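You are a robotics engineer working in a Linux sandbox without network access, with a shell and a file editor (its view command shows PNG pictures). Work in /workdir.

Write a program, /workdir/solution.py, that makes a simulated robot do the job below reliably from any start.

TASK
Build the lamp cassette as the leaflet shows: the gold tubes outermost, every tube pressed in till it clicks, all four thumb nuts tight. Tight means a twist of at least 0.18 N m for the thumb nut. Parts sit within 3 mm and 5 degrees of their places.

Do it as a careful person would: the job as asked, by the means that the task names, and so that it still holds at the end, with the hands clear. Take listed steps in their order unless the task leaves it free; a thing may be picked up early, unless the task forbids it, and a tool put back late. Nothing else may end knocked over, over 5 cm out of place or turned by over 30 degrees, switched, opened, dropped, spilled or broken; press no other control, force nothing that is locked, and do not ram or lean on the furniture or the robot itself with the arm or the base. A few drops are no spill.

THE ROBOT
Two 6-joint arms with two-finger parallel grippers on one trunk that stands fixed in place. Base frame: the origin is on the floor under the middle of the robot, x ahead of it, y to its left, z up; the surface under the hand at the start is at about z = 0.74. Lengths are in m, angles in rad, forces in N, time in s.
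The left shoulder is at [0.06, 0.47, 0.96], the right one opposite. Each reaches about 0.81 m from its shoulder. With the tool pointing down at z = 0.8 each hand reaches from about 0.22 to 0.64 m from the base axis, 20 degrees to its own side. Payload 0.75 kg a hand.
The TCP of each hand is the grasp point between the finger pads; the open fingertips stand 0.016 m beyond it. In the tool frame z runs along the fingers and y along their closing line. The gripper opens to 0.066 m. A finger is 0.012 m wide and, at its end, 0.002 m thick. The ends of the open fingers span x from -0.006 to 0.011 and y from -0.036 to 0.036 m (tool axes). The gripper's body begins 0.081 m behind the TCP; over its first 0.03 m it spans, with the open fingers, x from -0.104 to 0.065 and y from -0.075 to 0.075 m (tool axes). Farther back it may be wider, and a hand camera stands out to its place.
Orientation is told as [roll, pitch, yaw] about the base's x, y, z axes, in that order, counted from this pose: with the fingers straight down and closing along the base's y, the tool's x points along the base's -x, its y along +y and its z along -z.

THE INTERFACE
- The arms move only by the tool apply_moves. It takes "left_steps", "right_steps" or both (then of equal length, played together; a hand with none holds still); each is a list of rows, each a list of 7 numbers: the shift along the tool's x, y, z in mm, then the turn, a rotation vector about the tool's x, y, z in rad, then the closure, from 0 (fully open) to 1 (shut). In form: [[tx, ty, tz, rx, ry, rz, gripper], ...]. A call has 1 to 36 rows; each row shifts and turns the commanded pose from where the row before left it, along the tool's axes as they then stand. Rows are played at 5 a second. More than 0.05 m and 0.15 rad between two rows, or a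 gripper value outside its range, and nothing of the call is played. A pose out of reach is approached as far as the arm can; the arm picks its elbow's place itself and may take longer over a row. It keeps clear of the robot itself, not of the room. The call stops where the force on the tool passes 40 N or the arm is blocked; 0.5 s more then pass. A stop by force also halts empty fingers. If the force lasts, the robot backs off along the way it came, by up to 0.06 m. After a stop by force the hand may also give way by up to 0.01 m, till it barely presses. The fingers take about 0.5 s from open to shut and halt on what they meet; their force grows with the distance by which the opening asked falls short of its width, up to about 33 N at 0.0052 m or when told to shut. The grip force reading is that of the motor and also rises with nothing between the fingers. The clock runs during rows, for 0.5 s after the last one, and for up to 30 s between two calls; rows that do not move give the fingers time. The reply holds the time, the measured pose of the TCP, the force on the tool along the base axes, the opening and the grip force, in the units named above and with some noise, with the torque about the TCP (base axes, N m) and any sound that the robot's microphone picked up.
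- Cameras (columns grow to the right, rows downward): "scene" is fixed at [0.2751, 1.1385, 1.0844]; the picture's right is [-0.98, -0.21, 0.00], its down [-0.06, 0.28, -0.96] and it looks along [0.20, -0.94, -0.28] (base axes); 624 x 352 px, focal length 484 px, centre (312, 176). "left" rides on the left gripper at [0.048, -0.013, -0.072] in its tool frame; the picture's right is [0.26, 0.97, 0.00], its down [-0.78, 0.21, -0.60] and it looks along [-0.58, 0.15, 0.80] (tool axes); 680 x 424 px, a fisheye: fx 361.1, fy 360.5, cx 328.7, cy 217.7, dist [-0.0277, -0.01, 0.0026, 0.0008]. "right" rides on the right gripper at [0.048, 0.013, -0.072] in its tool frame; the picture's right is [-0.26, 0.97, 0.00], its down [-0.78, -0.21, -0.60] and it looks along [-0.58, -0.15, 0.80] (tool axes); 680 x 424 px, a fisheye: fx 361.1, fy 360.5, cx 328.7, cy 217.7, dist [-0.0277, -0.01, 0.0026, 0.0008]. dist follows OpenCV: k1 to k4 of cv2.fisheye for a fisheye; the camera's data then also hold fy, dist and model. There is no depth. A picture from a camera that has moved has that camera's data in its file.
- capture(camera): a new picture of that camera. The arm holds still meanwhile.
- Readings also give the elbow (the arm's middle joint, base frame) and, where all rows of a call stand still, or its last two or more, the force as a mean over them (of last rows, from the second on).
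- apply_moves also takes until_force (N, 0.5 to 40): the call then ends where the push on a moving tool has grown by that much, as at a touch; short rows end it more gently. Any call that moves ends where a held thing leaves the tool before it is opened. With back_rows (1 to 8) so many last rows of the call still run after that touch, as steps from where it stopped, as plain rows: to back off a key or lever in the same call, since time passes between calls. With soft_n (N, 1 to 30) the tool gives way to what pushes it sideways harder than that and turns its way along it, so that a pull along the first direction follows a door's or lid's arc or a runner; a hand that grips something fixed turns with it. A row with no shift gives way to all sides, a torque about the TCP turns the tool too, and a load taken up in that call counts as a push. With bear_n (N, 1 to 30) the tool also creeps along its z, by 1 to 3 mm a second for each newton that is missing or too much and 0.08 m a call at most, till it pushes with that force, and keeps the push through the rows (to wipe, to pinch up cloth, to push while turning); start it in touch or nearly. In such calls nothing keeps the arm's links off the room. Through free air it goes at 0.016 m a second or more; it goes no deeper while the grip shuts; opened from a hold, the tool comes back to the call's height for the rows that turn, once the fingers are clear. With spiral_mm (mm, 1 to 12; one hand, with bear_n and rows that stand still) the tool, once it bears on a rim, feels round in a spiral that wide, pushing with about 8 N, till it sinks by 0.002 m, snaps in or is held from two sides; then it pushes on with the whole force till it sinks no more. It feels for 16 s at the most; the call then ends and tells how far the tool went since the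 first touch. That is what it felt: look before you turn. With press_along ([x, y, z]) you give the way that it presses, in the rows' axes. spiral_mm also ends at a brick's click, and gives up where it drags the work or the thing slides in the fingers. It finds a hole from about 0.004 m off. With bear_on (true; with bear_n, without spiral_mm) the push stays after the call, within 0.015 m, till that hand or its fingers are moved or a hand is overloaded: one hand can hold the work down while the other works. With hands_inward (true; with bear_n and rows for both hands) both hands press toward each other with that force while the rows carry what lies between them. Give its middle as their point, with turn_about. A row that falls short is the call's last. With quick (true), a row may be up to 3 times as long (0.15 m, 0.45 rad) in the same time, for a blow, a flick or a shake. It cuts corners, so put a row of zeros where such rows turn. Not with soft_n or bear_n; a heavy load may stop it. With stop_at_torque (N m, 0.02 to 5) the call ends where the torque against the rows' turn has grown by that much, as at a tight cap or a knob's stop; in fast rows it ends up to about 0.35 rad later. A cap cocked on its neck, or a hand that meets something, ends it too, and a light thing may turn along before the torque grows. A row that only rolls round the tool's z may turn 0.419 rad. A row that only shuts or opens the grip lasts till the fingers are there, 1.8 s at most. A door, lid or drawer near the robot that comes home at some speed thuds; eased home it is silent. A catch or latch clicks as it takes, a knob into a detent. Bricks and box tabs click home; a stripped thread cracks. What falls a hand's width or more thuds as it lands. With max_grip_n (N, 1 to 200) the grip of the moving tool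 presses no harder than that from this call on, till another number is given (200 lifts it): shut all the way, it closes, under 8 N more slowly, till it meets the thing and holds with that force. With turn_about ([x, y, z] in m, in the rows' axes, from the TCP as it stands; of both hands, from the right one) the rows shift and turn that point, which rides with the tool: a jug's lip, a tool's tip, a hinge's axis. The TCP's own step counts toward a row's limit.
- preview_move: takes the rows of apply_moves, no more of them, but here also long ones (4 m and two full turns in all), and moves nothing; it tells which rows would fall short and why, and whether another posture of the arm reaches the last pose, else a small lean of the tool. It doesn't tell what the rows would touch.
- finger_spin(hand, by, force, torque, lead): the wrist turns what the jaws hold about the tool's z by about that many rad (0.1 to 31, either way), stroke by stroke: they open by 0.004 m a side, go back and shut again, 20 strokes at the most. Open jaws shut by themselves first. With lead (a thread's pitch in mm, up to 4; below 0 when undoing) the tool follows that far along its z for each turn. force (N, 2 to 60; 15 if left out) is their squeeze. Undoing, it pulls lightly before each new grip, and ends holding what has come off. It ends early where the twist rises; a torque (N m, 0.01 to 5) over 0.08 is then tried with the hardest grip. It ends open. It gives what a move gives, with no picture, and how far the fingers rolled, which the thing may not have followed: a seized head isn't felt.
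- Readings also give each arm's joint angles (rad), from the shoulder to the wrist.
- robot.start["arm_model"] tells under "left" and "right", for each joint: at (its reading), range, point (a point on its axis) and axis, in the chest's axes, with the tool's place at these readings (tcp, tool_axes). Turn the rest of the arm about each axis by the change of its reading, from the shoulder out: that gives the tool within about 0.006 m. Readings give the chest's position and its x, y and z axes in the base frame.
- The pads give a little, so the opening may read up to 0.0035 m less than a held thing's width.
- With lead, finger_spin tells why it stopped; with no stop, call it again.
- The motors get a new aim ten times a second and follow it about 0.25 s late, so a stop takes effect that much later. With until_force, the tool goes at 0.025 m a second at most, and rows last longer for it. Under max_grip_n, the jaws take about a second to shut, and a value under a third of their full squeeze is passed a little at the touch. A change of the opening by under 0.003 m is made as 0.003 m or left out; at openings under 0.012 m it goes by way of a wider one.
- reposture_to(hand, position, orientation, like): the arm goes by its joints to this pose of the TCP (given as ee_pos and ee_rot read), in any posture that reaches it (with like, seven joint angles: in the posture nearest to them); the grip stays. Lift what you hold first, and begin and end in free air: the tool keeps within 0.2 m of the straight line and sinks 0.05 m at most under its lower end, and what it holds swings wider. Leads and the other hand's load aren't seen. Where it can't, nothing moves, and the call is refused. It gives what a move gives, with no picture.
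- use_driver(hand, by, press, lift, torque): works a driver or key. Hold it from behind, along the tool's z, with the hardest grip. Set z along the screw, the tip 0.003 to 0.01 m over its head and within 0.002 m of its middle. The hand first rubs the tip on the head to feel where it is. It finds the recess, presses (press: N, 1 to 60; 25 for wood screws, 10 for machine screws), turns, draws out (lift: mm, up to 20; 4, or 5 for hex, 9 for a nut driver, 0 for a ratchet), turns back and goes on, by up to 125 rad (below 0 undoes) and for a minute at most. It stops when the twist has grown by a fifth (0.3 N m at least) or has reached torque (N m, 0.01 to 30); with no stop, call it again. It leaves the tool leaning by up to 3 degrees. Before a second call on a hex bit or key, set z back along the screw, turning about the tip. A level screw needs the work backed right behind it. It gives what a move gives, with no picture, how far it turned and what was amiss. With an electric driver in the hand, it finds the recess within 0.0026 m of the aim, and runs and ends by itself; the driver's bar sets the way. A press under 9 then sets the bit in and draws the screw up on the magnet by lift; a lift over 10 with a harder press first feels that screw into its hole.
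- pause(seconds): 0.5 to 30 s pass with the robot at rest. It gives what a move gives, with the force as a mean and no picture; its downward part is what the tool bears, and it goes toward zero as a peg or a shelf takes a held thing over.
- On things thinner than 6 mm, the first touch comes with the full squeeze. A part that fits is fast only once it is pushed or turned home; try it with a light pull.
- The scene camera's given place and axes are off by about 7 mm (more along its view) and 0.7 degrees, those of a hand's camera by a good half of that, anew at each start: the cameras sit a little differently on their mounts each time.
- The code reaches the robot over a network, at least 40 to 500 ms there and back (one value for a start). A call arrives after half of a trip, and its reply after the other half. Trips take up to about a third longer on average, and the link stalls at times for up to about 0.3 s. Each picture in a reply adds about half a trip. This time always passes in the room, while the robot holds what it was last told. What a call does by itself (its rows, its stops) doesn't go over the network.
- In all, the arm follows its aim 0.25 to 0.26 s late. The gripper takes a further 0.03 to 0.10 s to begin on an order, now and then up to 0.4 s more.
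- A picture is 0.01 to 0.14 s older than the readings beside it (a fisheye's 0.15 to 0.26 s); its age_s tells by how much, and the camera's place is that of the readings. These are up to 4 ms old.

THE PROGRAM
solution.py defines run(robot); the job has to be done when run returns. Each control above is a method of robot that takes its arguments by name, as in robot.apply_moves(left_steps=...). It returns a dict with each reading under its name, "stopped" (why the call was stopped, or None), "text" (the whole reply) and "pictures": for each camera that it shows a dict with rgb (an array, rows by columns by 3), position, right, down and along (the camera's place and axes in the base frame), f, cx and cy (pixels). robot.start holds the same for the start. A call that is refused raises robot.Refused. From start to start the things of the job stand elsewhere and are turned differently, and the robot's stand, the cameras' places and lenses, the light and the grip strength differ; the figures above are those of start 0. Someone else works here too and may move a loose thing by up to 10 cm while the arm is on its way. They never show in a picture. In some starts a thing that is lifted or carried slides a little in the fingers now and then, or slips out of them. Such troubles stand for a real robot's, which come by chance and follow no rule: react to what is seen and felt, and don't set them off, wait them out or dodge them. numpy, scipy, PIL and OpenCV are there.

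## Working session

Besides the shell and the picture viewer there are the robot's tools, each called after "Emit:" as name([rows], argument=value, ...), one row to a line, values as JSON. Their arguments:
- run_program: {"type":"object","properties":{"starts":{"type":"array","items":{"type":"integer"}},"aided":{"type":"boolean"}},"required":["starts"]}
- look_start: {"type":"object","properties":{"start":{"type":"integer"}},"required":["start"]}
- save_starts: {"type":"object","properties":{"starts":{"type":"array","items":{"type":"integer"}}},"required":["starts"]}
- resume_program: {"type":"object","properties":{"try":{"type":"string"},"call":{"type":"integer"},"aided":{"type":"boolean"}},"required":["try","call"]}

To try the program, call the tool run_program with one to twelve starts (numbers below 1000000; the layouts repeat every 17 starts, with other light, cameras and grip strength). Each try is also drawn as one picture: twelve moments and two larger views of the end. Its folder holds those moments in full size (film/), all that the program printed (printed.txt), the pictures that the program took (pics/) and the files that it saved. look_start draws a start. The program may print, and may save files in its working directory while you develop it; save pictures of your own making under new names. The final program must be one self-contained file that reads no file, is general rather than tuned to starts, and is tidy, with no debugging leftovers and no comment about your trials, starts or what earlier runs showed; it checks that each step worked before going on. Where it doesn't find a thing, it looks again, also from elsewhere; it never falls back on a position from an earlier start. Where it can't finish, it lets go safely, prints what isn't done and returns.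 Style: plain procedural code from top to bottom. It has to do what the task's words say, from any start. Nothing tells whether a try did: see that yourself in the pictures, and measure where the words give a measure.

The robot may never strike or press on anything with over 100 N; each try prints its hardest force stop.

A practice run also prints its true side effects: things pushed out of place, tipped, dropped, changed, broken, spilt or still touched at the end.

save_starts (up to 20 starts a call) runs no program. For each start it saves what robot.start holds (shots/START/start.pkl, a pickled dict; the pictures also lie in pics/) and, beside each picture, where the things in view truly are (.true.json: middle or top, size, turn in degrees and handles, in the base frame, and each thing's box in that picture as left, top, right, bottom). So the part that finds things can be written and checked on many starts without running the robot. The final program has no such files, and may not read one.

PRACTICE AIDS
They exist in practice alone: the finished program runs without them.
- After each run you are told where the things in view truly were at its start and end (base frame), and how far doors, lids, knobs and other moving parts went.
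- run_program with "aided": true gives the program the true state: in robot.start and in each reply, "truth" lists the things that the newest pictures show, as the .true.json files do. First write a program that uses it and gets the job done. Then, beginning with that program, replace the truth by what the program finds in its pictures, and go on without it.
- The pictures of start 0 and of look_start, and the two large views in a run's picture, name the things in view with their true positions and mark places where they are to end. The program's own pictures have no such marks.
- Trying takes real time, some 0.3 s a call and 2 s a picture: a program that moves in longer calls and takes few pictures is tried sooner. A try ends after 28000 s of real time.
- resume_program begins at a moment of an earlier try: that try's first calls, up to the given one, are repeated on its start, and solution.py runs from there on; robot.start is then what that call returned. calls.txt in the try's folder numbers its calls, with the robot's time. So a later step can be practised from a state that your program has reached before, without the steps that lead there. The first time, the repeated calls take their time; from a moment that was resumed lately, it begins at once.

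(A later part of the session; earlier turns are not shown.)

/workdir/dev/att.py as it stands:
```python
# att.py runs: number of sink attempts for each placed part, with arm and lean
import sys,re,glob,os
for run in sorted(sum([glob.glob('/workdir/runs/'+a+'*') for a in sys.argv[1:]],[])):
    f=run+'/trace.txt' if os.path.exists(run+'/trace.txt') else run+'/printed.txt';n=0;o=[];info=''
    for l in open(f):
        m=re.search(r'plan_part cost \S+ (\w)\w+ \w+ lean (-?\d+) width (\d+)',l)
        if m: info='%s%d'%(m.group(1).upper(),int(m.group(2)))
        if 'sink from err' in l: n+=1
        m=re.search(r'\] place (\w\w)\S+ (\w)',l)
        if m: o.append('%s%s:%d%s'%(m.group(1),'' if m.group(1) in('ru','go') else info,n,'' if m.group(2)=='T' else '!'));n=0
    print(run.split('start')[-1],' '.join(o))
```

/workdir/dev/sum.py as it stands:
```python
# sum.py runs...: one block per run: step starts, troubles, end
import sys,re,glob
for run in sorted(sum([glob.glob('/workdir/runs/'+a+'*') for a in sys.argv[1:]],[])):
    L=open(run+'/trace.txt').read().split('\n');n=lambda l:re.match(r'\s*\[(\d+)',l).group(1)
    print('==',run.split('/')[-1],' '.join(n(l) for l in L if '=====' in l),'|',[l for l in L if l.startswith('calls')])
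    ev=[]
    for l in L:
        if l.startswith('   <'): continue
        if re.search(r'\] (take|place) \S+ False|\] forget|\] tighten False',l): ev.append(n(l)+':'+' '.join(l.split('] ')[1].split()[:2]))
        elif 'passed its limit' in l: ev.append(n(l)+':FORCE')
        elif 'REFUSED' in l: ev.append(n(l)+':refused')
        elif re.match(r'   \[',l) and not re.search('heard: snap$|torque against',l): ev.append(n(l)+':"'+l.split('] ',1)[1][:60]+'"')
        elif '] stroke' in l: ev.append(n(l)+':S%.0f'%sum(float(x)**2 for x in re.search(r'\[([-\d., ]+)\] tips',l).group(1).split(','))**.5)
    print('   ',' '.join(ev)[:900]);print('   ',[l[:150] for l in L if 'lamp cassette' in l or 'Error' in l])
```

Emit:
run_program(starts=[117,119,120,122,123,127,128,129,130,131,132,133], aided=true)

```text
start 117: the program ran to its end; ended at 1679 s after 1147 calls; force stops 1, the hardest at 40 N; side effects: none; picture: runs/044_start117/film.png
truly, at the start (base frame, m): cassette housing middle [0.325, 0.153, 0.771], turned 179.0 degrees; wire guard middle [0.407, -0.073, 0.753], turned 84.0 degrees; end cover middle [0.426, 0.629, 0.75], turned -66.0 degrees; end cover middle [0.363, -0.325, 0.75], turned -157.0 degrees; gold quartz tube middle [0.33, 0.402, 0.761], turned -84.0 degrees; ruby quartz tube middle [0.297, 0.398, 0.761], turned -84.0 degrees; ruby quartz tube middle [0.364, 0.406, 0.761], turned -84.0 degrees; ruby quartz tube middle [0.466, 0.417, 0.761], turned -84.0 degrees; ruby quartz tube middle [0.398, 0.409, 0.761], turned -84.0 degrees; gold quartz tube middle [0.432, 0.413, 0.761], turned -84.0 degrees; thumb nut middle [0.21, 0.402, 0.749], turned -114.0 degrees; thumb nut middle [0.23, 0.479, 0.749], turned -161.0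 degrees; thumb nut middle [0.51, 0.266, 0.749], turned -135.0 degrees; thumb nut middle [0.203, 0.315, 0.749], turned 39.0 degrees; lamp cradle middle [0.383, 0.408, 0.749], turned -84.0 degrees; cassette leaflet middle [0.662, 0.065, 0.873], turned -95.0 degrees
truly, at the end (base frame, m): cassette housing middle [0.365, -0.021, 0.771], turned -179.0 degrees; wire guard middle [0.365, -0.02, 0.793], turned 1.0 degrees; end cover middle [0.462, -0.021, 0.795], turned 1.0 degrees; end cover middle [0.268, -0.023, 0.795], turned -179.0 degrees; gold quartz tube middle [0.364, 0.064, 0.768], turned 1.0 degrees; ruby quartz tube middle [0.364, 0.03, 0.768], turned 1.0 degrees; ruby quartz tube middle [0.365, -0.004, 0.768], turned 1.0 degrees; ruby quartz tube middle [0.366, -0.072, 0.768], turned 1.0 degrees; ruby quartz tube middle [0.365, -0.038, 0.768], turned 1.0 degrees; gold quartz tube middle [0.366, -0.106, 0.768], turned 1.0 degrees; thumb nut middle [0.254, 0.057, 0.797], turned 180.0 degrees; thumb nut middle [0.474, 0.06, 0.797], turned 102.0 degrees; thumb nut middle [0.476, -0.1, 0.797], turned 157.0 degrees; thumb nut middle [0.256, -0.103, 0.797], turned -66.0 degrees; lamp cradle middle [0.379, 0.408, 0.749], turned -84.0 degrees
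The lamp cassette is built.
calls 1148 pictures 190 real 2056 cpu 58

start 119: the program ran to its end; ended at 1557 s after 1192 calls; force stops 0; side effects: none; picture: runs/044_start119/film.png
truly, at the start (base frame, m): cassette housing middle [0.486, 0.05, 0.771], turned 180.0 degrees; wire guard middle [0.435, -0.2, 0.753], turned -107.0 degrees; end cover middle [0.608, 0.547, 0.75], turned 36.0 degrees; end cover middle [0.589, -0.47, 0.75], turned 101.0 degrees; gold quartz tube middle [0.411, 0.292, 0.761], turned -94.0 degrees; ruby quartz tube middle [0.377, 0.295, 0.761], turned -94.0 degrees; ruby quartz tube middle [0.445, 0.29, 0.761], turned -94.0 degrees; ruby quartz tube middle [0.546, 0.283, 0.761], turned -94.0 degrees; ruby quartz tube middle [0.478, 0.288, 0.761], turned -94.0 degrees; gold quartz tube middle [0.512, 0.286, 0.761], turned -94.0 degrees; thumb nut middle [0.324, 0.428, 0.749], turned -133.0 degrees; thumb nut middle [0.308, 0.189, 0.749], turned 96.0 degrees; thumb nut middle [0.285, 0.055, 0.749], turned -25.0 degrees; thumb nut middle [0.302, 0.271, 0.749], turned 18.0 degrees; lamp cradle middle [0.463, 0.289, 0.749], turned -94.0 degrees
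truly, at the end (base frame, m): cassette housing middle [0.37, -0.032, 0.771], turned -178.0 degrees; wire guard middle [0.37, -0.031, 0.793], turned -178.0 degrees; end cover middle [0.469, -0.029, 0.795], turned 2.0 degrees; end cover middle [0.272, -0.035, 0.795], turned -178.0 degrees; gold quartz tube middle [0.367, 0.053, 0.768], turned 2.0 degrees; ruby quartz tube middle [0.371, -0.049, 0.768], turned 2.0 degrees; ruby quartz tube middle [0.372, -0.083, 0.768], turned 2.0 degrees; ruby quartz tube middle [0.369, 0.019, 0.768], turned 2.0 degrees; ruby quartz tube middle [0.37, -0.015, 0.768], turned 2.0 degrees; gold quartz tube middle [0.374, -0.117, 0.768], turned 2.0 degrees; thumb nut middle [0.263, -0.116, 0.797], turned -172.0 degrees; thumb nut middle [0.258, 0.044, 0.797], turned 9.0 degrees; thumb nut middle [0.483, -0.108, 0.797], turned -22.0 degrees; thumb nut middle [0.477, 0.052, 0.797], turned 38.0 degrees; lamp cradle middle [0.461, 0.29, 0.749], turned -94.0 degrees
The lamp cassette is built.
calls 1193 pictures 194 real 1900 cpu 56

start 120: the program ran to its end; ended at 1812 s after 1345 calls; force stops 1, the hardest at 40 N; side effects: none; picture: runs/044_start120/film.png
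truly, at the start (base frame, m): cassette housing middle [0.536, 0.099, 0.771], turned -94.0 degrees; wire guard middle [0.512, -0.146, 0.753], turned -91.0 degrees; end cover middle [0.483, 0.607, 0.75], turned -144.0 degrees; end cover middle [0.53, -0.351, 0.75], turned 91.0 degrees; gold quartz tube middle [0.492, 0.355, 0.761], turned -90.0 degrees; ruby quartz tube middle [0.458, 0.355, 0.761], turned -90.0 degrees; ruby quartz tube middle [0.526, 0.355, 0.761], turned -90.0 degrees; ruby quartz tube middle [0.628, 0.355, 0.761], turned -90.0 degrees; ruby quartz tube middle [0.56, 0.355, 0.761], turned -90.0 degrees; gold quartz tube middle [0.594, 0.355, 0.761], turned -90.0 degrees; thumb nut middle [0.404, 0.406, 0.749], turned -73.0 degrees; thumb nut middle [0.343, 0.35, 0.749], turned 100.0 degrees; thumb nut middle [0.398, 0.298, 0.749], turned 5.0 degrees; thumb nut middle [0.362, 0.188, 0.749], turned 47.0 degrees; lamp cradle middle [0.545, 0.355, 0.749], turned -90.0 degrees
truly, at the end (base frame, m): cassette housing middle [0.414, 0.012, 0.771], turned -92.0 degrees; wire guard middle [0.414, 0.012, 0.793], turned -92.0 degrees; end cover middle [0.415, 0.109, 0.795], turned 88.0 degrees; end cover middle [0.41, -0.087, 0.795], turned -92.0 degrees; gold quartz tube middle [0.498, 0.009, 0.768], turned 88.0 degrees; ruby quartz tube middle [0.465, 0.01, 0.768], turned -92.0 degrees; ruby quartz tube middle [0.431, 0.012, 0.768], turned -92.0 degrees; ruby quartz tube middle [0.363, 0.014, 0.768], turned -92.0 degrees; ruby quartz tube middle [0.397, 0.013, 0.768], turned -92.0 degrees; gold quartz tube middle [0.329, 0.015, 0.768], turned -92.0 degrees; thumb nut middle [0.337, 0.124, 0.797], turned -123.0 degrees; thumb nut middle [0.33,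 -0.096, 0.797], turned -84.0 degrees; thumb nut middle [0.497, 0.12, 0.797], turned -117.0 degrees; lamp cradle middle [0.54, 0.355, 0.749], turned -90.0 degrees
The lamp cassette is built.
calls 1346 pictures 221 real 2317 cpu 74

start 122: the program ran to its end; ended at 1464 s after 1234 calls; force stops 0; side effects: none; picture: runs/044_start122/film.png
truly, at the start (base frame, m): cassette housing middle [0.46, 0.1, 0.771], turned -90.0 degrees; wire guard middle [0.534, -0.183, 0.753], turned 8.0 degrees; end cover middle [0.529, 0.506, 0.75], turned -93.0 degrees; end cover middle [0.387, -0.359, 0.75], turned 87.0 degrees; gold quartz tube middle [0.413, 0.354, 0.761], turned -90.0 degrees; ruby quartz tube middle [0.379, 0.354, 0.761], turned -90.0 degrees; ruby quartz tube middle [0.447, 0.354, 0.761], turned -90.0 degrees; ruby quartz tube middle [0.549, 0.353, 0.761], turned -90.0 degrees; ruby quartz tube middle [0.481, 0.354, 0.761], turned -90.0 degrees; gold quartz tube middle [0.515, 0.353, 0.761], turned -90.0 degrees; thumb nut middle [0.309, 0.302, 0.749], turned -147.0 degrees; thumb nut middle [0.366, 0.566, 0.749], turned -167.0 degrees; thumb nut middle [0.366, 0.493, 0.749], turned 148.0 degrees; thumb nut middle [0.637, 0.094, 0.749], turned -39.0 degrees; lamp cradle middle [0.465, 0.354, 0.749], turned -90.0 degrees
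truly, at the end (base frame, m): cassette housing middle [0.37, 0.009, 0.771], turned -88.0 degrees; wire guard middle [0.371, 0.01, 0.793], turned 92.0 degrees; end cover middle [0.367, 0.106, 0.795], turned 92.0 degrees; end cover middle [0.374, -0.088, 0.795], turned -88.0 degrees; gold quartz tube middle [0.455, 0.012, 0.768], turned 92.0 degrees; ruby quartz tube middle [0.421, 0.011, 0.768], turned -88.0 degrees; ruby quartz tube middle [0.319, 0.007, 0.768], turned -88.0 degrees; ruby quartz tube middle [0.387, 0.009, 0.768], turned -88.0 degrees; ruby quartz tube middle [0.353, 0.008, 0.768], turned -88.0 degrees; gold quartz tube middle [0.285, 0.006, 0.768], turned -88.0 degrees; thumb nut middle [0.295, -0.104, 0.797], turned -76.0 degrees; thumb nut middle [0.446, 0.122, 0.797], turned 139.0 degrees; thumb nut middle [0.286, 0.116, 0.797], turned 102.0 degrees; thumb nut middle [0.454, -0.098, 0.797], turned -80.0 degrees; lamp cradle middle [0.461, 0.354, 0.749], turned -90.0 degrees
The lamp cassette is built.
calls 1235 pictures 187 real 1845 cpu 54

start 123: the program ran to its end; ended at 2268 s after 1934 calls; force stops 0; side effects: none; picture: runs/044_start123/film.png
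truly, at the start (base frame, m): cassette housing middle [0.503, 0.149, 0.771], turned 80.0 degrees; wire guard middle [0.635, -0.137, 0.753], turned -178.0 degrees; end cover middle [0.504, 0.552, 0.75], turned -92.0 degrees; end cover middle [0.497, -0.248, 0.75], turned -3.0 degrees; gold quartz tube middle [0.493, 0.405, 0.761], turned -90.0 degrees; ruby quartz tube middle [0.459, 0.405, 0.761], turned -90.0 degrees; ruby quartz tube middle [0.527, 0.405, 0.761], turned -90.0 degrees; ruby quartz tube middle [0.629, 0.405, 0.761], turned -90.0 degrees; ruby quartz tube middle [0.561, 0.405, 0.761], turned -90.0 degrees; gold quartz tube middle [0.595, 0.405, 0.761], turned -90.0 degrees; thumb nut middle [0.344, 0.512, 0.749], turned -133.0 degrees; thumb nut middle [0.566, 0.669, 0.749], turned -100.0 degrees; thumb nut middle [0.378, 0.363, 0.749], turned 151.0 degrees; thumb nut middle [0.476, 0.633, 0.749], turned -112.0 degrees; lamp cradle middle [0.545, 0.405, 0.749], turned -90.0 degrees
truly, at the end (base frame, m): cassette housing middle [0.395, 0.021, 0.771], turned 84.0 degrees; wire guard middle [0.394, 0.022, 0.793], turned -96.0 degrees; end cover middle [0.405, 0.118, 0.795], turned 84.0 degrees; end cover middle [0.383, -0.077, 0.795], turned -96.0 degrees; gold quartz tube middle [0.479, 0.012, 0.768], turned -96.0 degrees; ruby quartz tube middle [0.445, 0.016, 0.768], turned -96.0 degrees; ruby quartz tube middle [0.412, 0.019, 0.768], turned -96.0 degrees; ruby quartz tube middle [0.344, 0.027, 0.768], turned -96.0 degrees; ruby quartz tube middle [0.378, 0.023, 0.768], turned -96.0 degrees; gold quartz tube middle [0.31, 0.031, 0.768], turned -96.0 degrees; thumb nut middle [0.462, -0.097, 0.797], turned 37.0 degrees; thumb nut middle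 [0.327, 0.139, 0.797], turned 129.0 degrees; thumb nut middle [0.303, -0.079, 0.797], turned -144.0 degrees; thumb nut middle [0.486, 0.122, 0.797], turned 179.0 degrees; lamp cradle middle [0.542, 0.405, 0.749], turned -90.0 degrees
The lamp cassette is built.
calls 1935 pictures 251 real 2856 cpu 111

start 127: the program ran to its end; ended at 1498 s after 1242 calls; force stops 4, the hardest at 42 N; side effects: none; picture: runs/044_start127/film.png
truly, at the start (base frame, m): cassette housing middle [0.446, 0.093, 0.771], turned -84.0 degrees; wire guard middle [0.458, -0.143, 0.753], turned -89.0 degrees; end cover middle [0.42, 0.505, 0.75], turned -90.0 degrees; end cover middle [0.443, -0.368, 0.75], turned 29.0 degrees; gold quartz tube middle [0.413, 0.362, 0.761], turned -89.0 degrees; ruby quartz tube middle [0.379, 0.361, 0.761], turned -89.0 degrees; ruby quartz tube middle [0.447, 0.363, 0.761], turned -89.0 degrees; ruby quartz tube middle [0.549, 0.365, 0.761], turned -89.0 degrees; ruby quartz tube middle [0.481, 0.363, 0.761], turned -89.0 degrees; gold quartz tube middle [0.515, 0.364, 0.761], turned -89.0 degrees; thumb nut middle [0.406, 0.609, 0.749], turned 158.0 degrees; thumb nut middle [0.254, 0.24, 0.749], turned -93.0 degrees; thumb nut middle [0.27, 0.181, 0.749], turned -16.0 degrees; thumb nut middle [0.251, 0.013, 0.749], turned -111.0 degrees; lamp cradle middle [0.466, 0.363, 0.749], turned -89.0 degrees; cassette leaflet middle [0.735, 0.064, 0.873], turned -89.0 degrees
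truly, at the end (base frame, m): cassette housing middle [0.387, 0.006, 0.771], turned -82.0 degrees; wire guard middle [0.386, 0.007, 0.793], turned -82.0 degrees; end cover middle [0.373, 0.102, 0.795], turned 98.0 degrees; end cover middle [0.399, -0.092, 0.795], turned -82.0 degrees; gold quartz tube middle [0.471, 0.017, 0.768], turned -82.0 degrees; ruby quartz tube middle [0.438, 0.013, 0.768], turned -82.0 degrees; ruby quartz tube middle [0.336, -0.001, 0.768], turned -82.0 degrees; ruby quartz tube middle [0.404, 0.008, 0.768], turned -82.0 degrees; ruby quartz tube middle [0.37, 0.004, 0.768], turned -82.0 degrees; gold quartz tube middle [0.303, -0.005, 0.768], turned -82.0 degrees; thumb nut middle [0.452, 0.126, 0.797], turned 72.0 degrees; thumb nut middle [0.293, 0.104, 0.797], turned -102.0 degrees; thumb nut middle [0.322, -0.114, 0.797], turned -151.0 degrees; thumb nut middle [0.481, -0.092, 0.797], turned -80.0 degrees; lamp cradle middle [0.462, 0.363, 0.749], turned -89.0 degrees
The lamp cassette is built.
calls 1243 pictures 205 real 1903 cpu 51

start 128: the program ran to its end; ended at 2270 s after 1443 calls; force stops 0; side effects: none; picture: runs/044_start128/film.png
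truly, at the start (base frame, m): cassette housing middle [0.512, 0.107, 0.771], turned 1.0 degrees; wire guard middle [0.465, -0.167, 0.753], turned -116.0 degrees; end cover middle [0.576, 0.582, 0.75], turned 105.0 degrees; end cover middle [0.539, -0.397, 0.75], turned -51.0 degrees; gold quartz tube middle [0.455, 0.354, 0.761], turned -89.0 degrees; ruby quartz tube middle [0.421, 0.353, 0.761], turned -89.0 degrees; ruby quartz tube middle [0.489, 0.355, 0.761], turned -89.0 degrees; ruby quartz tube middle [0.591, 0.357, 0.761], turned -89.0 degrees; ruby quartz tube middle [0.523, 0.355, 0.761], turned -89.0 degrees; gold quartz tube middle [0.557, 0.356, 0.761], turned -89.0 degrees; thumb nut middle [0.379, 0.487, 0.749], turned 92.0 degrees; thumb nut middle [0.326, 0.373, 0.749], turned -147.0 degrees; thumb nut middle [0.332, 0.28, 0.749], turned 50.0 degrees; thumb nut middle [0.321, 0.161, 0.749], turned 135.0 degrees; lamp cradle middle [0.508, 0.355, 0.749], turned -89.0 degrees
truly, at the end (base frame, m): cassette housing middle [0.389, -0.065, 0.771], turned 5.0 degrees; wire guard middle [0.389, -0.064, 0.793], turned -175.0 degrees; end cover middle [0.487, -0.056, 0.795], turned 5.0 degrees; end cover middle [0.292, -0.074, 0.795], turned -175.0 degrees; gold quartz tube middle [0.397, -0.15, 0.768], turned 5.0 degrees; ruby quartz tube middle [0.385, -0.014, 0.768], turned 5.0 degrees; ruby quartz tube middle [0.394, -0.116, 0.768], turned 5.0 degrees; ruby quartz tube middle [0.388, -0.048, 0.768], turned 5.0 degrees; ruby quartz tube middle [0.391, -0.082, 0.768], turned 5.0 degrees; gold quartz tube middle [0.382, 0.02, 0.768], turned 5.0 degrees; thumb nut middle [0.492, 0.024, 0.797], turned -9.0 degrees; thumb nut middle [0.273, 0.005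, 0.797], turned 168.0 degrees; thumb nut middle [0.506, -0.135, 0.797], turned 113.0 degrees; thumb nut middle [0.287, -0.154, 0.797], turned -179.0 degrees; lamp cradle middle [0.501, 0.356, 0.749], turned -89.0 degrees
The lamp cassette is built.
calls 1444 pictures 253 real 2645 cpu 63

start 129: the program ran to its end; ended at 1944 s after 1516 calls; force stops 0; side effects: none; picture: runs/044_start129/film.png
truly, at the start (base frame, m): cassette housing middle [0.481, 0.097, 0.771], turned -89.0 degrees; wire guard middle [0.578, -0.185, 0.753], turned -112.0 degrees; end cover middle [0.574, 0.578, 0.75], turned 78.0 degrees; end cover middle [0.613, -0.375, 0.75], turned 85.0 degrees; gold quartz tube middle [0.504, 0.372, 0.761], turned -103.0 degrees; ruby quartz tube middle [0.471, 0.38, 0.761], turned -103.0 degrees; ruby quartz tube middle [0.537, 0.365, 0.761], turned -103.0 degrees; ruby quartz tube middle [0.637, 0.343, 0.761], turned -103.0 degrees; ruby quartz tube middle [0.571, 0.358, 0.761], turned -103.0 degrees; gold quartz tube middle [0.604, 0.35, 0.761], turned -103.0 degrees; thumb nut middle [0.34, 0.509, 0.749], turned 138.0 degrees; thumb nut middle [0.379, 0.422, 0.749], turned 4.0 degrees; thumb nut middle [0.339, 0.318, 0.749], turned 99.0 degrees; thumb nut middle [0.384, 0.307, 0.749], turned 8.0 degrees; lamp cradle middle [0.555, 0.361, 0.749], turned -103.0 degrees
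truly, at the end (base frame, m): cassette housing middle [0.351, 0.044, 0.77], turned -86.0 degrees; wire guard middle [0.351, 0.045, 0.792], turned -86.0 degrees; end cover middle [0.345, 0.142, 0.793], turned 94.0 degrees; end cover middle [0.356, -0.052, 0.793], turned -86.0 degrees; gold quartz tube middle [0.266, 0.039, 0.765], turned -86.0 degrees; ruby quartz tube middle [0.368, 0.045, 0.767], turned -86.0 degrees; ruby quartz tube middle [0.334, 0.043, 0.767], turned -86.0 degrees; ruby quartz tube middle [0.402, 0.047, 0.768], turned -86.0 degrees; ruby quartz tube middle [0.3, 0.041, 0.766], turned -86.0 degrees; gold quartz tube middle [0.436, 0.049, 0.768], turned -86.0 degrees; thumb nut middle [0.437, -0.061, 0.797], turned 145.0 degrees; thumb nut middle [0.264, 0.149, 0.794], turned -26.0 degrees; thumb nut middle [0.278, -0.071, 0.794], turned -16.0 degrees; thumb nut middle [0.424, 0.159, 0.796], turned -8.0 degrees; lamp cradle middle [0.549, 0.362, 0.749], turned -103.0 degrees
The lamp cassette is built.
calls 1517 pictures 205 real 2410 cpu 71

start 130: the program ran to its end; ended at 1991 s after 1342 calls; force stops 2, the hardest at 45 N; side effects: none; picture: runs/044_start130/film.png
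truly, at the start (base frame, m): cassette housing middle [0.484, 0.038, 0.771], turned -19.0 degrees; wire guard middle [0.419, -0.233, 0.753], turned 90.0 degrees; end cover middle [0.47, 0.522, 0.75], turned 97.0 degrees; end cover middle [0.494, -0.457, 0.75], turned -72.0 degrees; gold quartz tube middle [0.443, 0.305, 0.761], turned -90.0 degrees; ruby quartz tube middle [0.409, 0.305, 0.761], turned -90.0 degrees; ruby quartz tube middle [0.477, 0.305, 0.761], turned -90.0 degrees; ruby quartz tube middle [0.579, 0.305, 0.761], turned -90.0 degrees; ruby quartz tube middle [0.511, 0.305, 0.761], turned -90.0 degrees; gold quartz tube middle [0.545, 0.305, 0.761], turned -90.0 degrees; thumb nut middle [0.287, 0.39, 0.749], turned 95.0 degrees; thumb nut middle [0.289, 0.466, 0.749], turned -170.0 degrees; thumb nut middle [0.377, 0.443, 0.749], turned -43.0 degrees; thumb nut middle [0.308, 0.261, 0.749], turned -140.0 degrees; lamp cradle middle [0.495, 0.305, 0.749], turned -90.0 degrees
truly, at the end (base frame, m): cassette housing middle [0.363, 0.051, 0.771], turned -17.0 degrees; wire guard middle [0.362, 0.051, 0.793], turned -17.0 degrees; end cover middle [0.455, 0.021, 0.795], turned -17.0 degrees; end cover middle [0.27, 0.079, 0.795], turned 163.0 degrees; gold quartz tube middle [0.337, -0.03, 0.768], turned -17.0 degrees; ruby quartz tube middle [0.357, 0.035, 0.768], turned -17.0 degrees; ruby quartz tube middle [0.347, 0.003, 0.768], turned -17.0 degrees; ruby quartz tube middle [0.378, 0.1, 0.768], turned -17.0 degrees; ruby quartz tube middle [0.368, 0.068, 0.768], turned -17.0 degrees; gold quartz tube middle [0.388, 0.132, 0.768], turned -17.0 degrees; thumb nut middle [0.282, 0.161, 0.797], turned 33.0 degrees; thumb nut middle [0.234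, 0.008, 0.797], turned 108.0 degrees; thumb nut middle [0.491, 0.095, 0.797], turned 158.0 degrees; thumb nut middle [0.443, -0.058, 0.797], turned 111.0 degrees; lamp cradle middle [0.489, 0.306, 0.749], turned -90.0 degrees
The lamp cassette is built.
calls 1343 pictures 211 real 2364 cpu 59

start 131: the program ran to its end; ended at 1815 s after 1443 calls; force stops 1, the hardest at 40 N; side effects: none; picture: runs/044_start131/film.png
truly, at the start (base frame, m): cassette housing middle [0.521, 0.173, 0.771], turned -79.0 degrees; wire guard middle [0.533, -0.064, 0.753], turned -90.0 degrees; end cover middle [0.55, 0.614, 0.75], turned -93.0 degrees; end cover middle [0.509, -0.292, 0.75], turned -28.0 degrees; gold quartz tube middle [0.502, 0.451, 0.761], turned -85.0 degrees; ruby quartz tube middle [0.468, 0.448, 0.761], turned -85.0 degrees; ruby quartz tube middle [0.536, 0.454, 0.761], turned -85.0 degrees; ruby quartz tube middle [0.638, 0.462, 0.761], turned -85.0 degrees; ruby quartz tube middle [0.57, 0.456, 0.761], turned -85.0 degrees; gold quartz tube middle [0.604, 0.459, 0.761], turned -85.0 degrees; thumb nut middle [0.5, 0.719, 0.749], turned 145.0 degrees; thumb nut middle [0.341, 0.581, 0.749], turned -75.0 degrees; thumb nut middle [0.407, 0.507, 0.749], turned 119.0 degrees; thumb nut middle [0.348, 0.524, 0.749], turned -179.0 degrees; lamp cradle middle [0.555, 0.455, 0.749], turned -85.0 degrees
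truly, at the end (base frame, m): cassette housing middle [0.484, -0.141, 0.771], turned -78.0 degrees; wire guard middle [0.483, -0.14, 0.793], turned -78.0 degrees; end cover middle [0.464, -0.046, 0.795], turned 102.0 degrees; end cover middle [0.503, -0.238, 0.795], turned -78.0 degrees; gold quartz tube middle [0.401, -0.158, 0.768], turned -78.0 degrees; ruby quartz tube middle [0.434, -0.151, 0.768], turned -78.0 degrees; ruby quartz tube middle [0.467, -0.144, 0.768], turned -78.0 degrees; ruby quartz tube middle [0.534, -0.131, 0.768], turned -78.0 degrees; ruby quartz tube middle [0.501, -0.137, 0.768], turned -78.0 degrees; gold quartz tube middle [0.567, -0.124, 0.768], turned -79.0 degrees; thumb nut middle [0.54, -0.017, 0.797], turned 49.0 degrees; thumb nut middle [0.428, -0.264, 0.797], turned 48.0 degrees; thumb nut middle [0.384, -0.049, 0.797], turned 42.0 degrees; thumb nut middle [0.584, -0.233, 0.797], turned -130.0 degrees; lamp cradle middle [0.551, 0.455, 0.749], turned -85.0 degrees
The lamp cassette is built.
calls 1444 pictures 221 real 2321 cpu 61

start 132: the program ran to its end; ended at 1903 s after 1209 calls; force stops 0; side effects: none; picture: runs/044_start132/film.png
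truly, at the start (base frame, m): cassette housing middle [0.482, 0.03, 0.771], turned -85.0 degrees; wire guard middle [0.494, -0.241, 0.753], turned 108.0 degrees; end cover middle [0.485, 0.525, 0.75], turned 91.0 degrees; end cover middle [0.497, -0.45, 0.75], turned -81.0 degrees; gold quartz tube middle [0.411, 0.304, 0.761], turned -91.0 degrees; ruby quartz tube middle [0.377, 0.304, 0.761], turned -91.0 degrees; ruby quartz tube middle [0.445, 0.304, 0.761], turned -91.0 degrees; ruby quartz tube middle [0.547, 0.303, 0.761], turned -91.0 degrees; ruby quartz tube middle [0.479, 0.303, 0.761], turned -91.0 degrees; gold quartz tube middle [0.513, 0.303, 0.761], turned -91.0 degrees; thumb nut middle [0.285, 0.311, 0.749], turned -177.0 degrees; thumb nut middle [0.306, -0.037, 0.749], turned -64.0 degrees; thumb nut middle [0.313, 0.223, 0.749], turned -160.0 degrees; thumb nut middle [0.297, 0.403, 0.749], turned 164.0 degrees; lamp cradle middle [0.463, 0.303, 0.749], turned -91.0 degrees
truly, at the end (base frame, m): cassette housing middle [0.372, -0.008, 0.771], turned -82.0 degrees; wire guard middle [0.373, -0.008, 0.793], turned 98.0 degrees; end cover middle [0.36, 0.088, 0.795], turned 98.0 degrees; end cover middle [0.386, -0.105, 0.795], turned -82.0 degrees; gold quartz tube middle [0.288, -0.019, 0.768], turned -82.0 degrees; ruby quartz tube middle [0.423, -0.001, 0.768], turned 98.0 degrees; ruby quartz tube middle [0.322, -0.014, 0.768], turned -82.0 degrees; ruby quartz tube middle [0.389, -0.005, 0.768], turned -82.0 degrees; ruby quartz tube middle [0.356, -0.01, 0.768], turned -82.0 degrees; gold quartz tube middle [0.457, 0.004, 0.768], turned -82.0 degrees; thumb nut middle [0.279, 0.091, 0.797], turned 135.0 degrees; thumb nut middle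 [0.308, -0.127, 0.797], turned -97.0 degrees; thumb nut middle [0.437, 0.112, 0.797], turned -103.0 degrees; thumb nut middle [0.466, -0.106, 0.797], turned -158.0 degrees; lamp cradle middle [0.463, 0.304, 0.749], turned -91.0 degrees
The lamp cassette is built.
calls 1210 pictures 210 real 2298 cpu 76

start 133: the program ran to its end; ended at 1838 s after 1390 calls; force stops 0; side effects: none; picture: runs/044_start133/film.png
truly, at the start (base frame, m): cassette housing middle [0.516, 0.086, 0.771], turned -1.0 degrees; wire guard middle [0.483, -0.145, 0.753], turned -87.0 degrees; end cover middle [0.483, 0.612, 0.75], turned -40.0 degrees; end cover middle [0.63, -0.368, 0.75], turned -111.0 degrees; gold quartz tube middle [0.487, 0.346, 0.761], turned -90.0 degrees; ruby quartz tube middle [0.453, 0.346, 0.761], turned -90.0 degrees; ruby quartz tube middle [0.521, 0.346, 0.761], turned -90.0 degrees; ruby quartz tube middle [0.623, 0.347, 0.761], turned -90.0 degrees; ruby quartz tube middle [0.555, 0.346, 0.761], turned -90.0 degrees; gold quartz tube middle [0.589, 0.346, 0.761], turned -90.0 degrees; thumb nut middle [0.391, 0.473, 0.749], turned -104.0 degrees; thumb nut middle [0.389, 0.425, 0.749], turned 4.0 degrees; thumb nut middle [0.357, 0.142, 0.749], turned -77.0 degrees; thumb nut middle [0.35, 0.215, 0.749], turned 82.0 degrees; lamp cradle middle [0.539, 0.346, 0.749], turned -90.0 degrees
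truly, at the end (base frame, m): cassette housing middle [0.455, -0.155, 0.771], turned 4.0 degrees; wire guard middle [0.454, -0.154, 0.793], turned -176.0 degrees; end cover middle [0.552, -0.149, 0.795], turned 4.0 degrees; end cover middle [0.359, -0.163, 0.795], turned -176.0 degrees; gold quartz tube middle [0.461, -0.24, 0.768], turned 4.0 degrees; ruby quartz tube middle [0.459, -0.206, 0.768], turned 5.0 degrees; ruby quartz tube middle [0.456, -0.172, 0.768], turned 4.0 degrees; ruby quartz tube middle [0.451, -0.104, 0.768], turned 4.0 degrees; ruby quartz tube middle [0.454, -0.138, 0.768], turned 4.0 degrees; gold quartz tube middle [0.449, -0.07, 0.768], turned 5.0 degrees; thumb nut middle [0.351, -0.243, 0.797], turned -158.0 degrees; thumb nut middle [0.339, -0.083, 0.797], turned -37.0 degrees; thumb nut middle [0.559, -0.067, 0.797], turned 124.0 degrees; thumb nut middle [0.571, -0.226, 0.797], turned 123.0 degrees; lamp cradle middle [0.537, 0.347, 0.749], turned -90.0 degrees
The lamp cassette is built.
calls 1391 pictures 236 real 2266 cpu 78
```

```bash
cd /workdir; cp -r src src_bak4; python3 dev/sum.py 044 | cut -c1-700; python3 dev/att.py 044; grep -h "\] survey" runs/044*/trace.txt | sed -E "s/[a-z]+[0-9]+ //g" | cut -c1-120; grep -c TIPPED runs/044*/trace.txt | tr '\n' ' '
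```

```text
== 044_start117 0 38 51 54 131 174 219 264 309 355 430 480 528 597 654 699 746 841 937 1029 | ['calls 1148 pictures 190 real 2056 cpu 58']
    47:S18 84:place ruby16 102:place ruby16 379:S22 388:FORCE 388:S3 397:S18 552:S20 561:S26 819:"stopped in row 3 (left hand): the torque grew by the amount " 911:"stopped in row 3 (right hand): the torque grew by the amount" 1012:"stopped in row 3 (left hand): the torque grew by the amount " 1038:S25 1047:S21 1120:"stopped in row 4 (right hand): the torque grew by the amount"
    ['The lamp cassette is built.']
== 044_start119 0 38 116 119 163 207 251 300 346 388 442 491 589 660 703 746 789 872 987 1071 | ['calls 1193 pictures 194 real 1900 cpu 56']
    102:S21 112:S19 161:"heard: pop" 397:forget guard2 397:take guard2 504:take cover5 516:take cover5 528:take cover5 540:take cover5 855:"stopped in row 3 (left hand): the torque grew by the amount " 964:"stopped in row 3 (right hand): the torque grew by the amount" 1054:"stopped in row 2 (left hand): the torque grew by the amount " 1080:S22 1089:S26 1168:"stopped in row 3 (right hand): the torque grew by the amount"
    ['The lamp cassette is built.']
== 044_start120 0 76 125 128 169 211 252 310 356 427 508 556 679 724 769 862 934 1020 1108 1207 | ['calls 1346 pictures 221 real 2317 cpu 74']
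    112:S18 121:S15 282:place ruby11 386:place gold12 400:place gold12 432:forget guard2 432:take guard2 458:S23 467:S29 476:S21 626:place cover5 792:FORCE 792:S4 801:S27 810:S21 819:S23 828:S20 885:S26 894:S18 1000:"stopped in row 3 (left hand): the torque grew by the amount " 1088:"stopped in row 3 (left hand): the torque grew by the amount " 1190:"stopped in row 3 (right hand): the torque grew by the amount" 1216:S21 1225:S21 1310:"stopped in row 3 (right hand): the torque grew by the amount"
    ['The lamp cassette is built.']
== 044_start122 0 38 60 63 108 153 199 245 287 361 529 578 632 678 721 766 815 913 1023 1131 | ['calls 1235 pictures 187 real 1845 cpu 54']
    47:S21 56:S18 317:place gold12 329:place gold12 385:S29 394:S18 460:place guard2 891:"stopped in row 3 (left hand): the torque grew by the amount " 995:"stopped in row 3 (left hand): the torque grew by the amount " 1106:"stopped in row 3 (right hand): the torque grew by the amount" 1211:"stopped in row 3 (right hand): the torque grew by the amount"
    ['The lamp cassette is built.']
== 044_start123 0 38 60 63 109 155 201 244 291 333 722 772 1299 1345 1391 1474 1547 1632 1724 1816 | ['calls 1935 pictures 251 real 2856 cpu 111']
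    47:S21 56:S13 359:S22 368:S21 433:place guard2 477:place guard2 539:place guard2 597:place guard2 606:S19 671:place guard2 835:place cover5 884:place cover5 933:place cover5 977:place cover5 1026:place cover5 1073:place cover5 1119:place cover5 1196:place cover5 1242:place cover5 1499:S29 1508:S25 1615:"stopped in row 3 (left hand): the torque grew by the amount " 1702:"stopped in row 3 (left hand): the torque grew by the amount " 1794:"stopped in row 3 (left hand): the torque grew by the amount " 1824:S23 1833:S22 1914:"stopped in row 3 (right hand): the torque grew by the amount"
    ['The lamp cassette is built.']
== 044_start127 0 38 106 109 151 197 243 321 382 428 562 610 657 701 746 788 859 946 1035 1126 | ['calls 1243 pictures 205 real 1903 cpu 51']
    102:S19 275:place ruby11 289:place ruby11 351:place gold15 452:FORCE 452:S2 461:FORCE 461:S2 470:FORCE 470:S2 479:FORCE 479:S3 488:S21 811:S25 820:S23 929:"stopped in row 3 (left hand): the torque grew by the amount " 1016:"stopped in row 3 (left hand): the torque grew by the amount " 1109:"stopped in row 2 (right hand): the torque grew by the amount" 1135:S19 1144:S18 1221:"stopped in row 3 (right hand): the torque grew by the amount"
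    ['The lamp cassette is built.']
== 044_start128 0 38 90 93 134 180 528 570 614 658 723 790 840 899 941 984 1027 1118 1221 1318 | ['calls 1444 pictures 253 real 2645 cpu 63']
    73:S22 82:S22 210:place ruby16 224:place ruby16 242:place ruby16 258:place ruby16 273:place ruby16 285:place ruby16 303:place ruby16 347:place ruby16 361:place ruby16 379:place ruby16 395:place ruby16 412:place ruby16 432:place ruby16 444:place ruby16 485:place ruby16 499:place ruby16 682:S27 691:S21 747:S25 1095:"stopped in row 3 (left hand): the torque grew by the amount " 1192:"stopped in row 4 (left hand): the torque grew by the amount " 1293:"stopped in row 3 (right hand): the torque grew by the amount" 1327:S20 1336:S18 1417:"stopped in row 3 (right hand): the torque grew by the amount"
    ['The lamp cassette is built.']
== 044_start129 0 38 60 63 140 183 226 272 313 359 777 849 924 968 1011 1066 1113 1200 1295 1390 | ['calls 1517 pictures 205 real 2410 cpu 71']
    47:S28 56:S11 95:place ruby13 113:place ruby13 438:place guard2 500:place guard2 561:place guard2 623:place guard2 680:place guard2 718:place guard2 1183:"stopped in row 3 (left hand): the torque grew by the amount " 1276:"stopped in row 4 (left hand): the torque grew by the amount " 1371:"stopped in row 3 (right hand): the torque grew by the amount" 1399:S14 1484:"stopped in row 3 (right hand): the torque grew by the amount"
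    ['The lamp cassette is built.']
== 044_start130 0 38 60 63 112 154 196 274 320 369 484 531 652 727 794 839 884 975 1078 1182 | ['calls 1343 pictures 211 real 2364 cpu 59']
    47:S19 56:S19 228:place ruby16 242:place ruby16 442:place guard2 555:S29 564:S20 604:place cover5 675:FORCE 675:S1 684:FORCE 684:S3 693:S28 956:"stopped in row 3 (left hand): the torque grew by the amount " 1059:"stopped in row 3 (right hand): the torque grew by the amount" 1160:"stopped in row 2 (left hand): the torque grew by the amount " 1190:S22 1199:S23 1208:S23 1217:S22 1226:S21 1235:S25 1322:"stopped in row 3 (right hand): the torque grew by the amount"
    ['The lamp cassette is built.']
== 044_start131 0 38 60 63 155 198 290 337 378 422 496 556 617 661 710 875 994 1097 1201 1300 | ['calls 1444 pictures 221 real 2321 cpu 61']
    47:S18 56:S16 93:place ruby11 109:place ruby11 123:place ruby11 234:place ruby14 246:place ruby14 260:place ruby14 446:S26 455:FORCE 455:S5 464:S23 735:"stopped in row 20 (right hand): the arm was blocked (hand on" 735:S5 744:"stopped in row 21 (right hand): the arm was blocked (hand on" 744:S1 753:"stopped in row 21 (right hand): the arm was blocked (hand on" 753:S7 762:"stopped in row 22 (right hand): the arm was blocked (hand on" 762:S4 771:"stopped in row 22 (right hand): the arm was blocked (hand on" 771:S4 780:"stopped in row 21 (right hand): the arm was blocked (hand on" 780:S2 792:S30 802:S30 811:S22 820:S25 829:S19 838:S23 898:S28 907:S24 916:S27 925:S18 934:S24 943:S19 1072:"st
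    ['The lamp cassette is built.']
== 044_start132 0 38 86 89 135 225 272 321 367 414 486 533 589 688 735 778 850 933 1022 1106 | ['calls 1210 pictures 210 real 2298 cpu 76']
    73:S20 82:S21 165:place ruby14 179:place ruby14 193:place ruby14 598:forget nut9 598:take nut9 803:S24 812:S19 916:"stopped in row 3 (left hand): the torque grew by the amount " 999:"stopped in row 3 (left hand): the torque grew by the amount " 1089:"stopped in row 3 (right hand): the torque grew by the amount" 1115:S20 1186:"stopped in row 3 (right hand): the torque grew by the amount"
    ['The lamp cassette is built.']
== 044_start133 0 38 113 116 196 239 297 362 407 470 562 662 735 817 861 905 948 1037 1128 1217 | ['calls 1391 pictures 236 real 2266 cpu 78']
    100:S17 109:S15 148:place ruby11 165:place ruby11 269:place ruby14 329:place ruby16 439:place gold15 483:"stopped in row 7 (right hand): the held thing left the tool;" 485:forget guard2 485:take guard2 511:S23 520:S23 529:S19 578:"heard: thud | stopped in row 11 (left hand): the held thing " 587:S21 596:S21 604:forget cover3 686:S27 695:S21 759:S35 768:S31 777:S21 1014:"stopped in row 3 (left hand): the torque grew by the amount " 1105:"stopped in row 3 (left hand): the torque grew by the amount " 1194:"stopped in row 3 (left hand): the torque grew by the amount " 1226:S23 1235:S21 1244:S11 1253:S20 1262:S18 1280:S33 1289:S24 1372:"stopped in row 3 (right hand): the torque grew by the am
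    ['The lamp cassette is built.']
117 ru:0! ru:0! ru:1 ru:1 ru:1 ru:1 go:1 go:1 guR5:1 coL-25:1 coR-5:1 nuL15:1 nuL-15:3 nuL-15:1 nuL-20:1
119 ru:1 ru:1 ru:1 ru:1 go:1 go:1 guR25:1 coL-15:1 coR5:1 nuL30:6 nuL-5:1 nuL-5:1 nuL-10:1
120 ru:1 ru:1 ru:1 ru:0! ru:1 go:1 go:0! go:0! go:1 guR0:1 coL0:1 coR0:7! coR0:4 nuL15:1 nuL-5:1 nuL10:1 nuL25:1
122 ru:1 ru:1 ru:1 ru:1 go:1 go:0! go:0! go:1 guR10:7! guR10:7 coL0:1 coR0:1 nuL-5:1 nuL-5:1 nuL20:1 nuL40:1
123 ru:1 ru:1 ru:1 ru:1 go:1 go:1 guR35:7! guR35:4! guR35:7! guR35:7! guR35:6! guL0:2 coL0:1 coR0:7! coR0:7! coR0:7! coR0:7! coR0:7! coR0:7! coR0:7! coR-5:7! coR-5:7! coR-5:7 nuL0:1 nuL5:1 nuL-5:7 nuL15:1
127 ru:1 ru:1 ru:1 ru:0! ru:0! ru:1 go:0! go:1 go:1 guR10:7 coL-5:1 coR-5:1 nuL-5:1 nuL-10:1 nuL20:1 nuL-15:1
128 ru:1 ru:1 ru:0! ru:0! ru:0! ru:0! ru:0! ru:0! ru:0! ru:0! ru:0! ru:0! ru:0! ru:0! ru:0! ru:0! ru:0! ru:0! ru:1 ru:1 go:1 go:1 guR10:1 coL-10:1 coR5:1 nuL30:3 nuL-10:1 nuL-10:1 nuL-15:1
129 ru:0! ru:0! ru:1 ru:1 ru:1 ru:1 go:1 go:1 guR30:7! guR30:7! guR30:7! guR30:7! guR30:6! guR30:3! guR30:6 coL0:5 coR10:5 nuL-5:1 nuL-5:1 nuL-5:3 nuL20:1
130 ru:1 ru:1 ru:1 ru:0! ru:0! ru:1 go:1 go:1 guR25:5! guL-5:1 coL-10:1 coR0:1! coL-5:1 nuL25:1 nuL-10:6 nuL-10:1 nuL-15:1
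131 ru:0! ru:0! ru:0! ru:1 ru:1 ru:0! ru:0! ru:0! ru:1 ru:1 go:1 go:1 guR30:1 coL0:3 coR5:4 nuL0:1 nuL-5:2 nuL-10:1 nuL15:4
132 ru:1 ru:0! ru:0! ru:0! ru:1 ru:1 ru:1 go:1 go:1 guR15:6 coL0:1 coR0:2 nuL5:2 nuL-10:1 nuL20:1 nuL30:1
133 ru:0! ru:0! ru:1 ru:1 ru:0! ru:1 ru:0! ru:1 go:1 go:0! go:1 guR10:1 coL-20:2 coR20:1 nuL25:1 nuL-5:1 nuL-5:1 nuL-5:1
[38 t=67] survey ['0.93', '0.86', '0.90', '1.00', '1.00', '0.95', '0.97', '1.00', '0.99']
[38 t=59] survey ['0.96', '0.84', '0.97', '1.00', '1.00', '0.99', '1.00', '1.00', '0.98']
[76 t=118] survey ['0.92', '0.89', '0.96', '1.00', '1.00', '1.00', '1.00', '1.00', '1.00']
[38 t=59] survey ['0.91', '0.84', '0.94', '1.00', '1.00', '1.00', '1.00', '1.00', '0.88']
[38 t=58] survey ['0.95', '0.81', '0.90', '1.00', '1.00', '0.99', '0.99', '0.98', '0.95']
[38 t=54] survey ['0.90', '0.85', '0.93', '1.00', '1.00', '1.00', '1.00', '0.98', '0.97']
[38 t=67] survey ['0.94', '0.83', '0.96', '1.00', '0.99', '1.00', '1.00', '0.99', '0.99']
[38 t=64] survey ['0.97', '0.81', '0.93', '1.00', '1.00', '0.99', '1.00', '1.00', '1.00']
[38 t=66] survey ['0.91', '0.85', '0.99', '1.00', '1.00', '1.00', '0.98', '1.00', '1.00']
[38 t=55] survey ['0.96', '0.83', '0.92', '1.00', '1.00', '1.00', '0.95', '1.00', '0.99']
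[38 t=72] survey ['0.94', '0.83', '0.92', '1.00', '1.00', '1.00', '0.99', '0.98', '0.98']
[38 t=58] survey ['0.87', '0.83', '0.94', '1.00', '1.00', '0.99', '1.00', '1.00', '0.91']
runs/044_start117/trace.txt:2 runs/044_start119/trace.txt:0 runs/044_start120/trace.txt:3 runs/044_start122/trace.txt:2 runs/044_start123/trace.txt:0 runs/044_start127/trace.txt:3 runs/044_start128/trace.txt:16 runs/044_start129/trace.txt:2 runs/044_start130/trace.txt:2 runs/044_start131/trace.txt:6 runs/044_start132/trace.txt:3 runs/044_start133/trace.txt:5 
```

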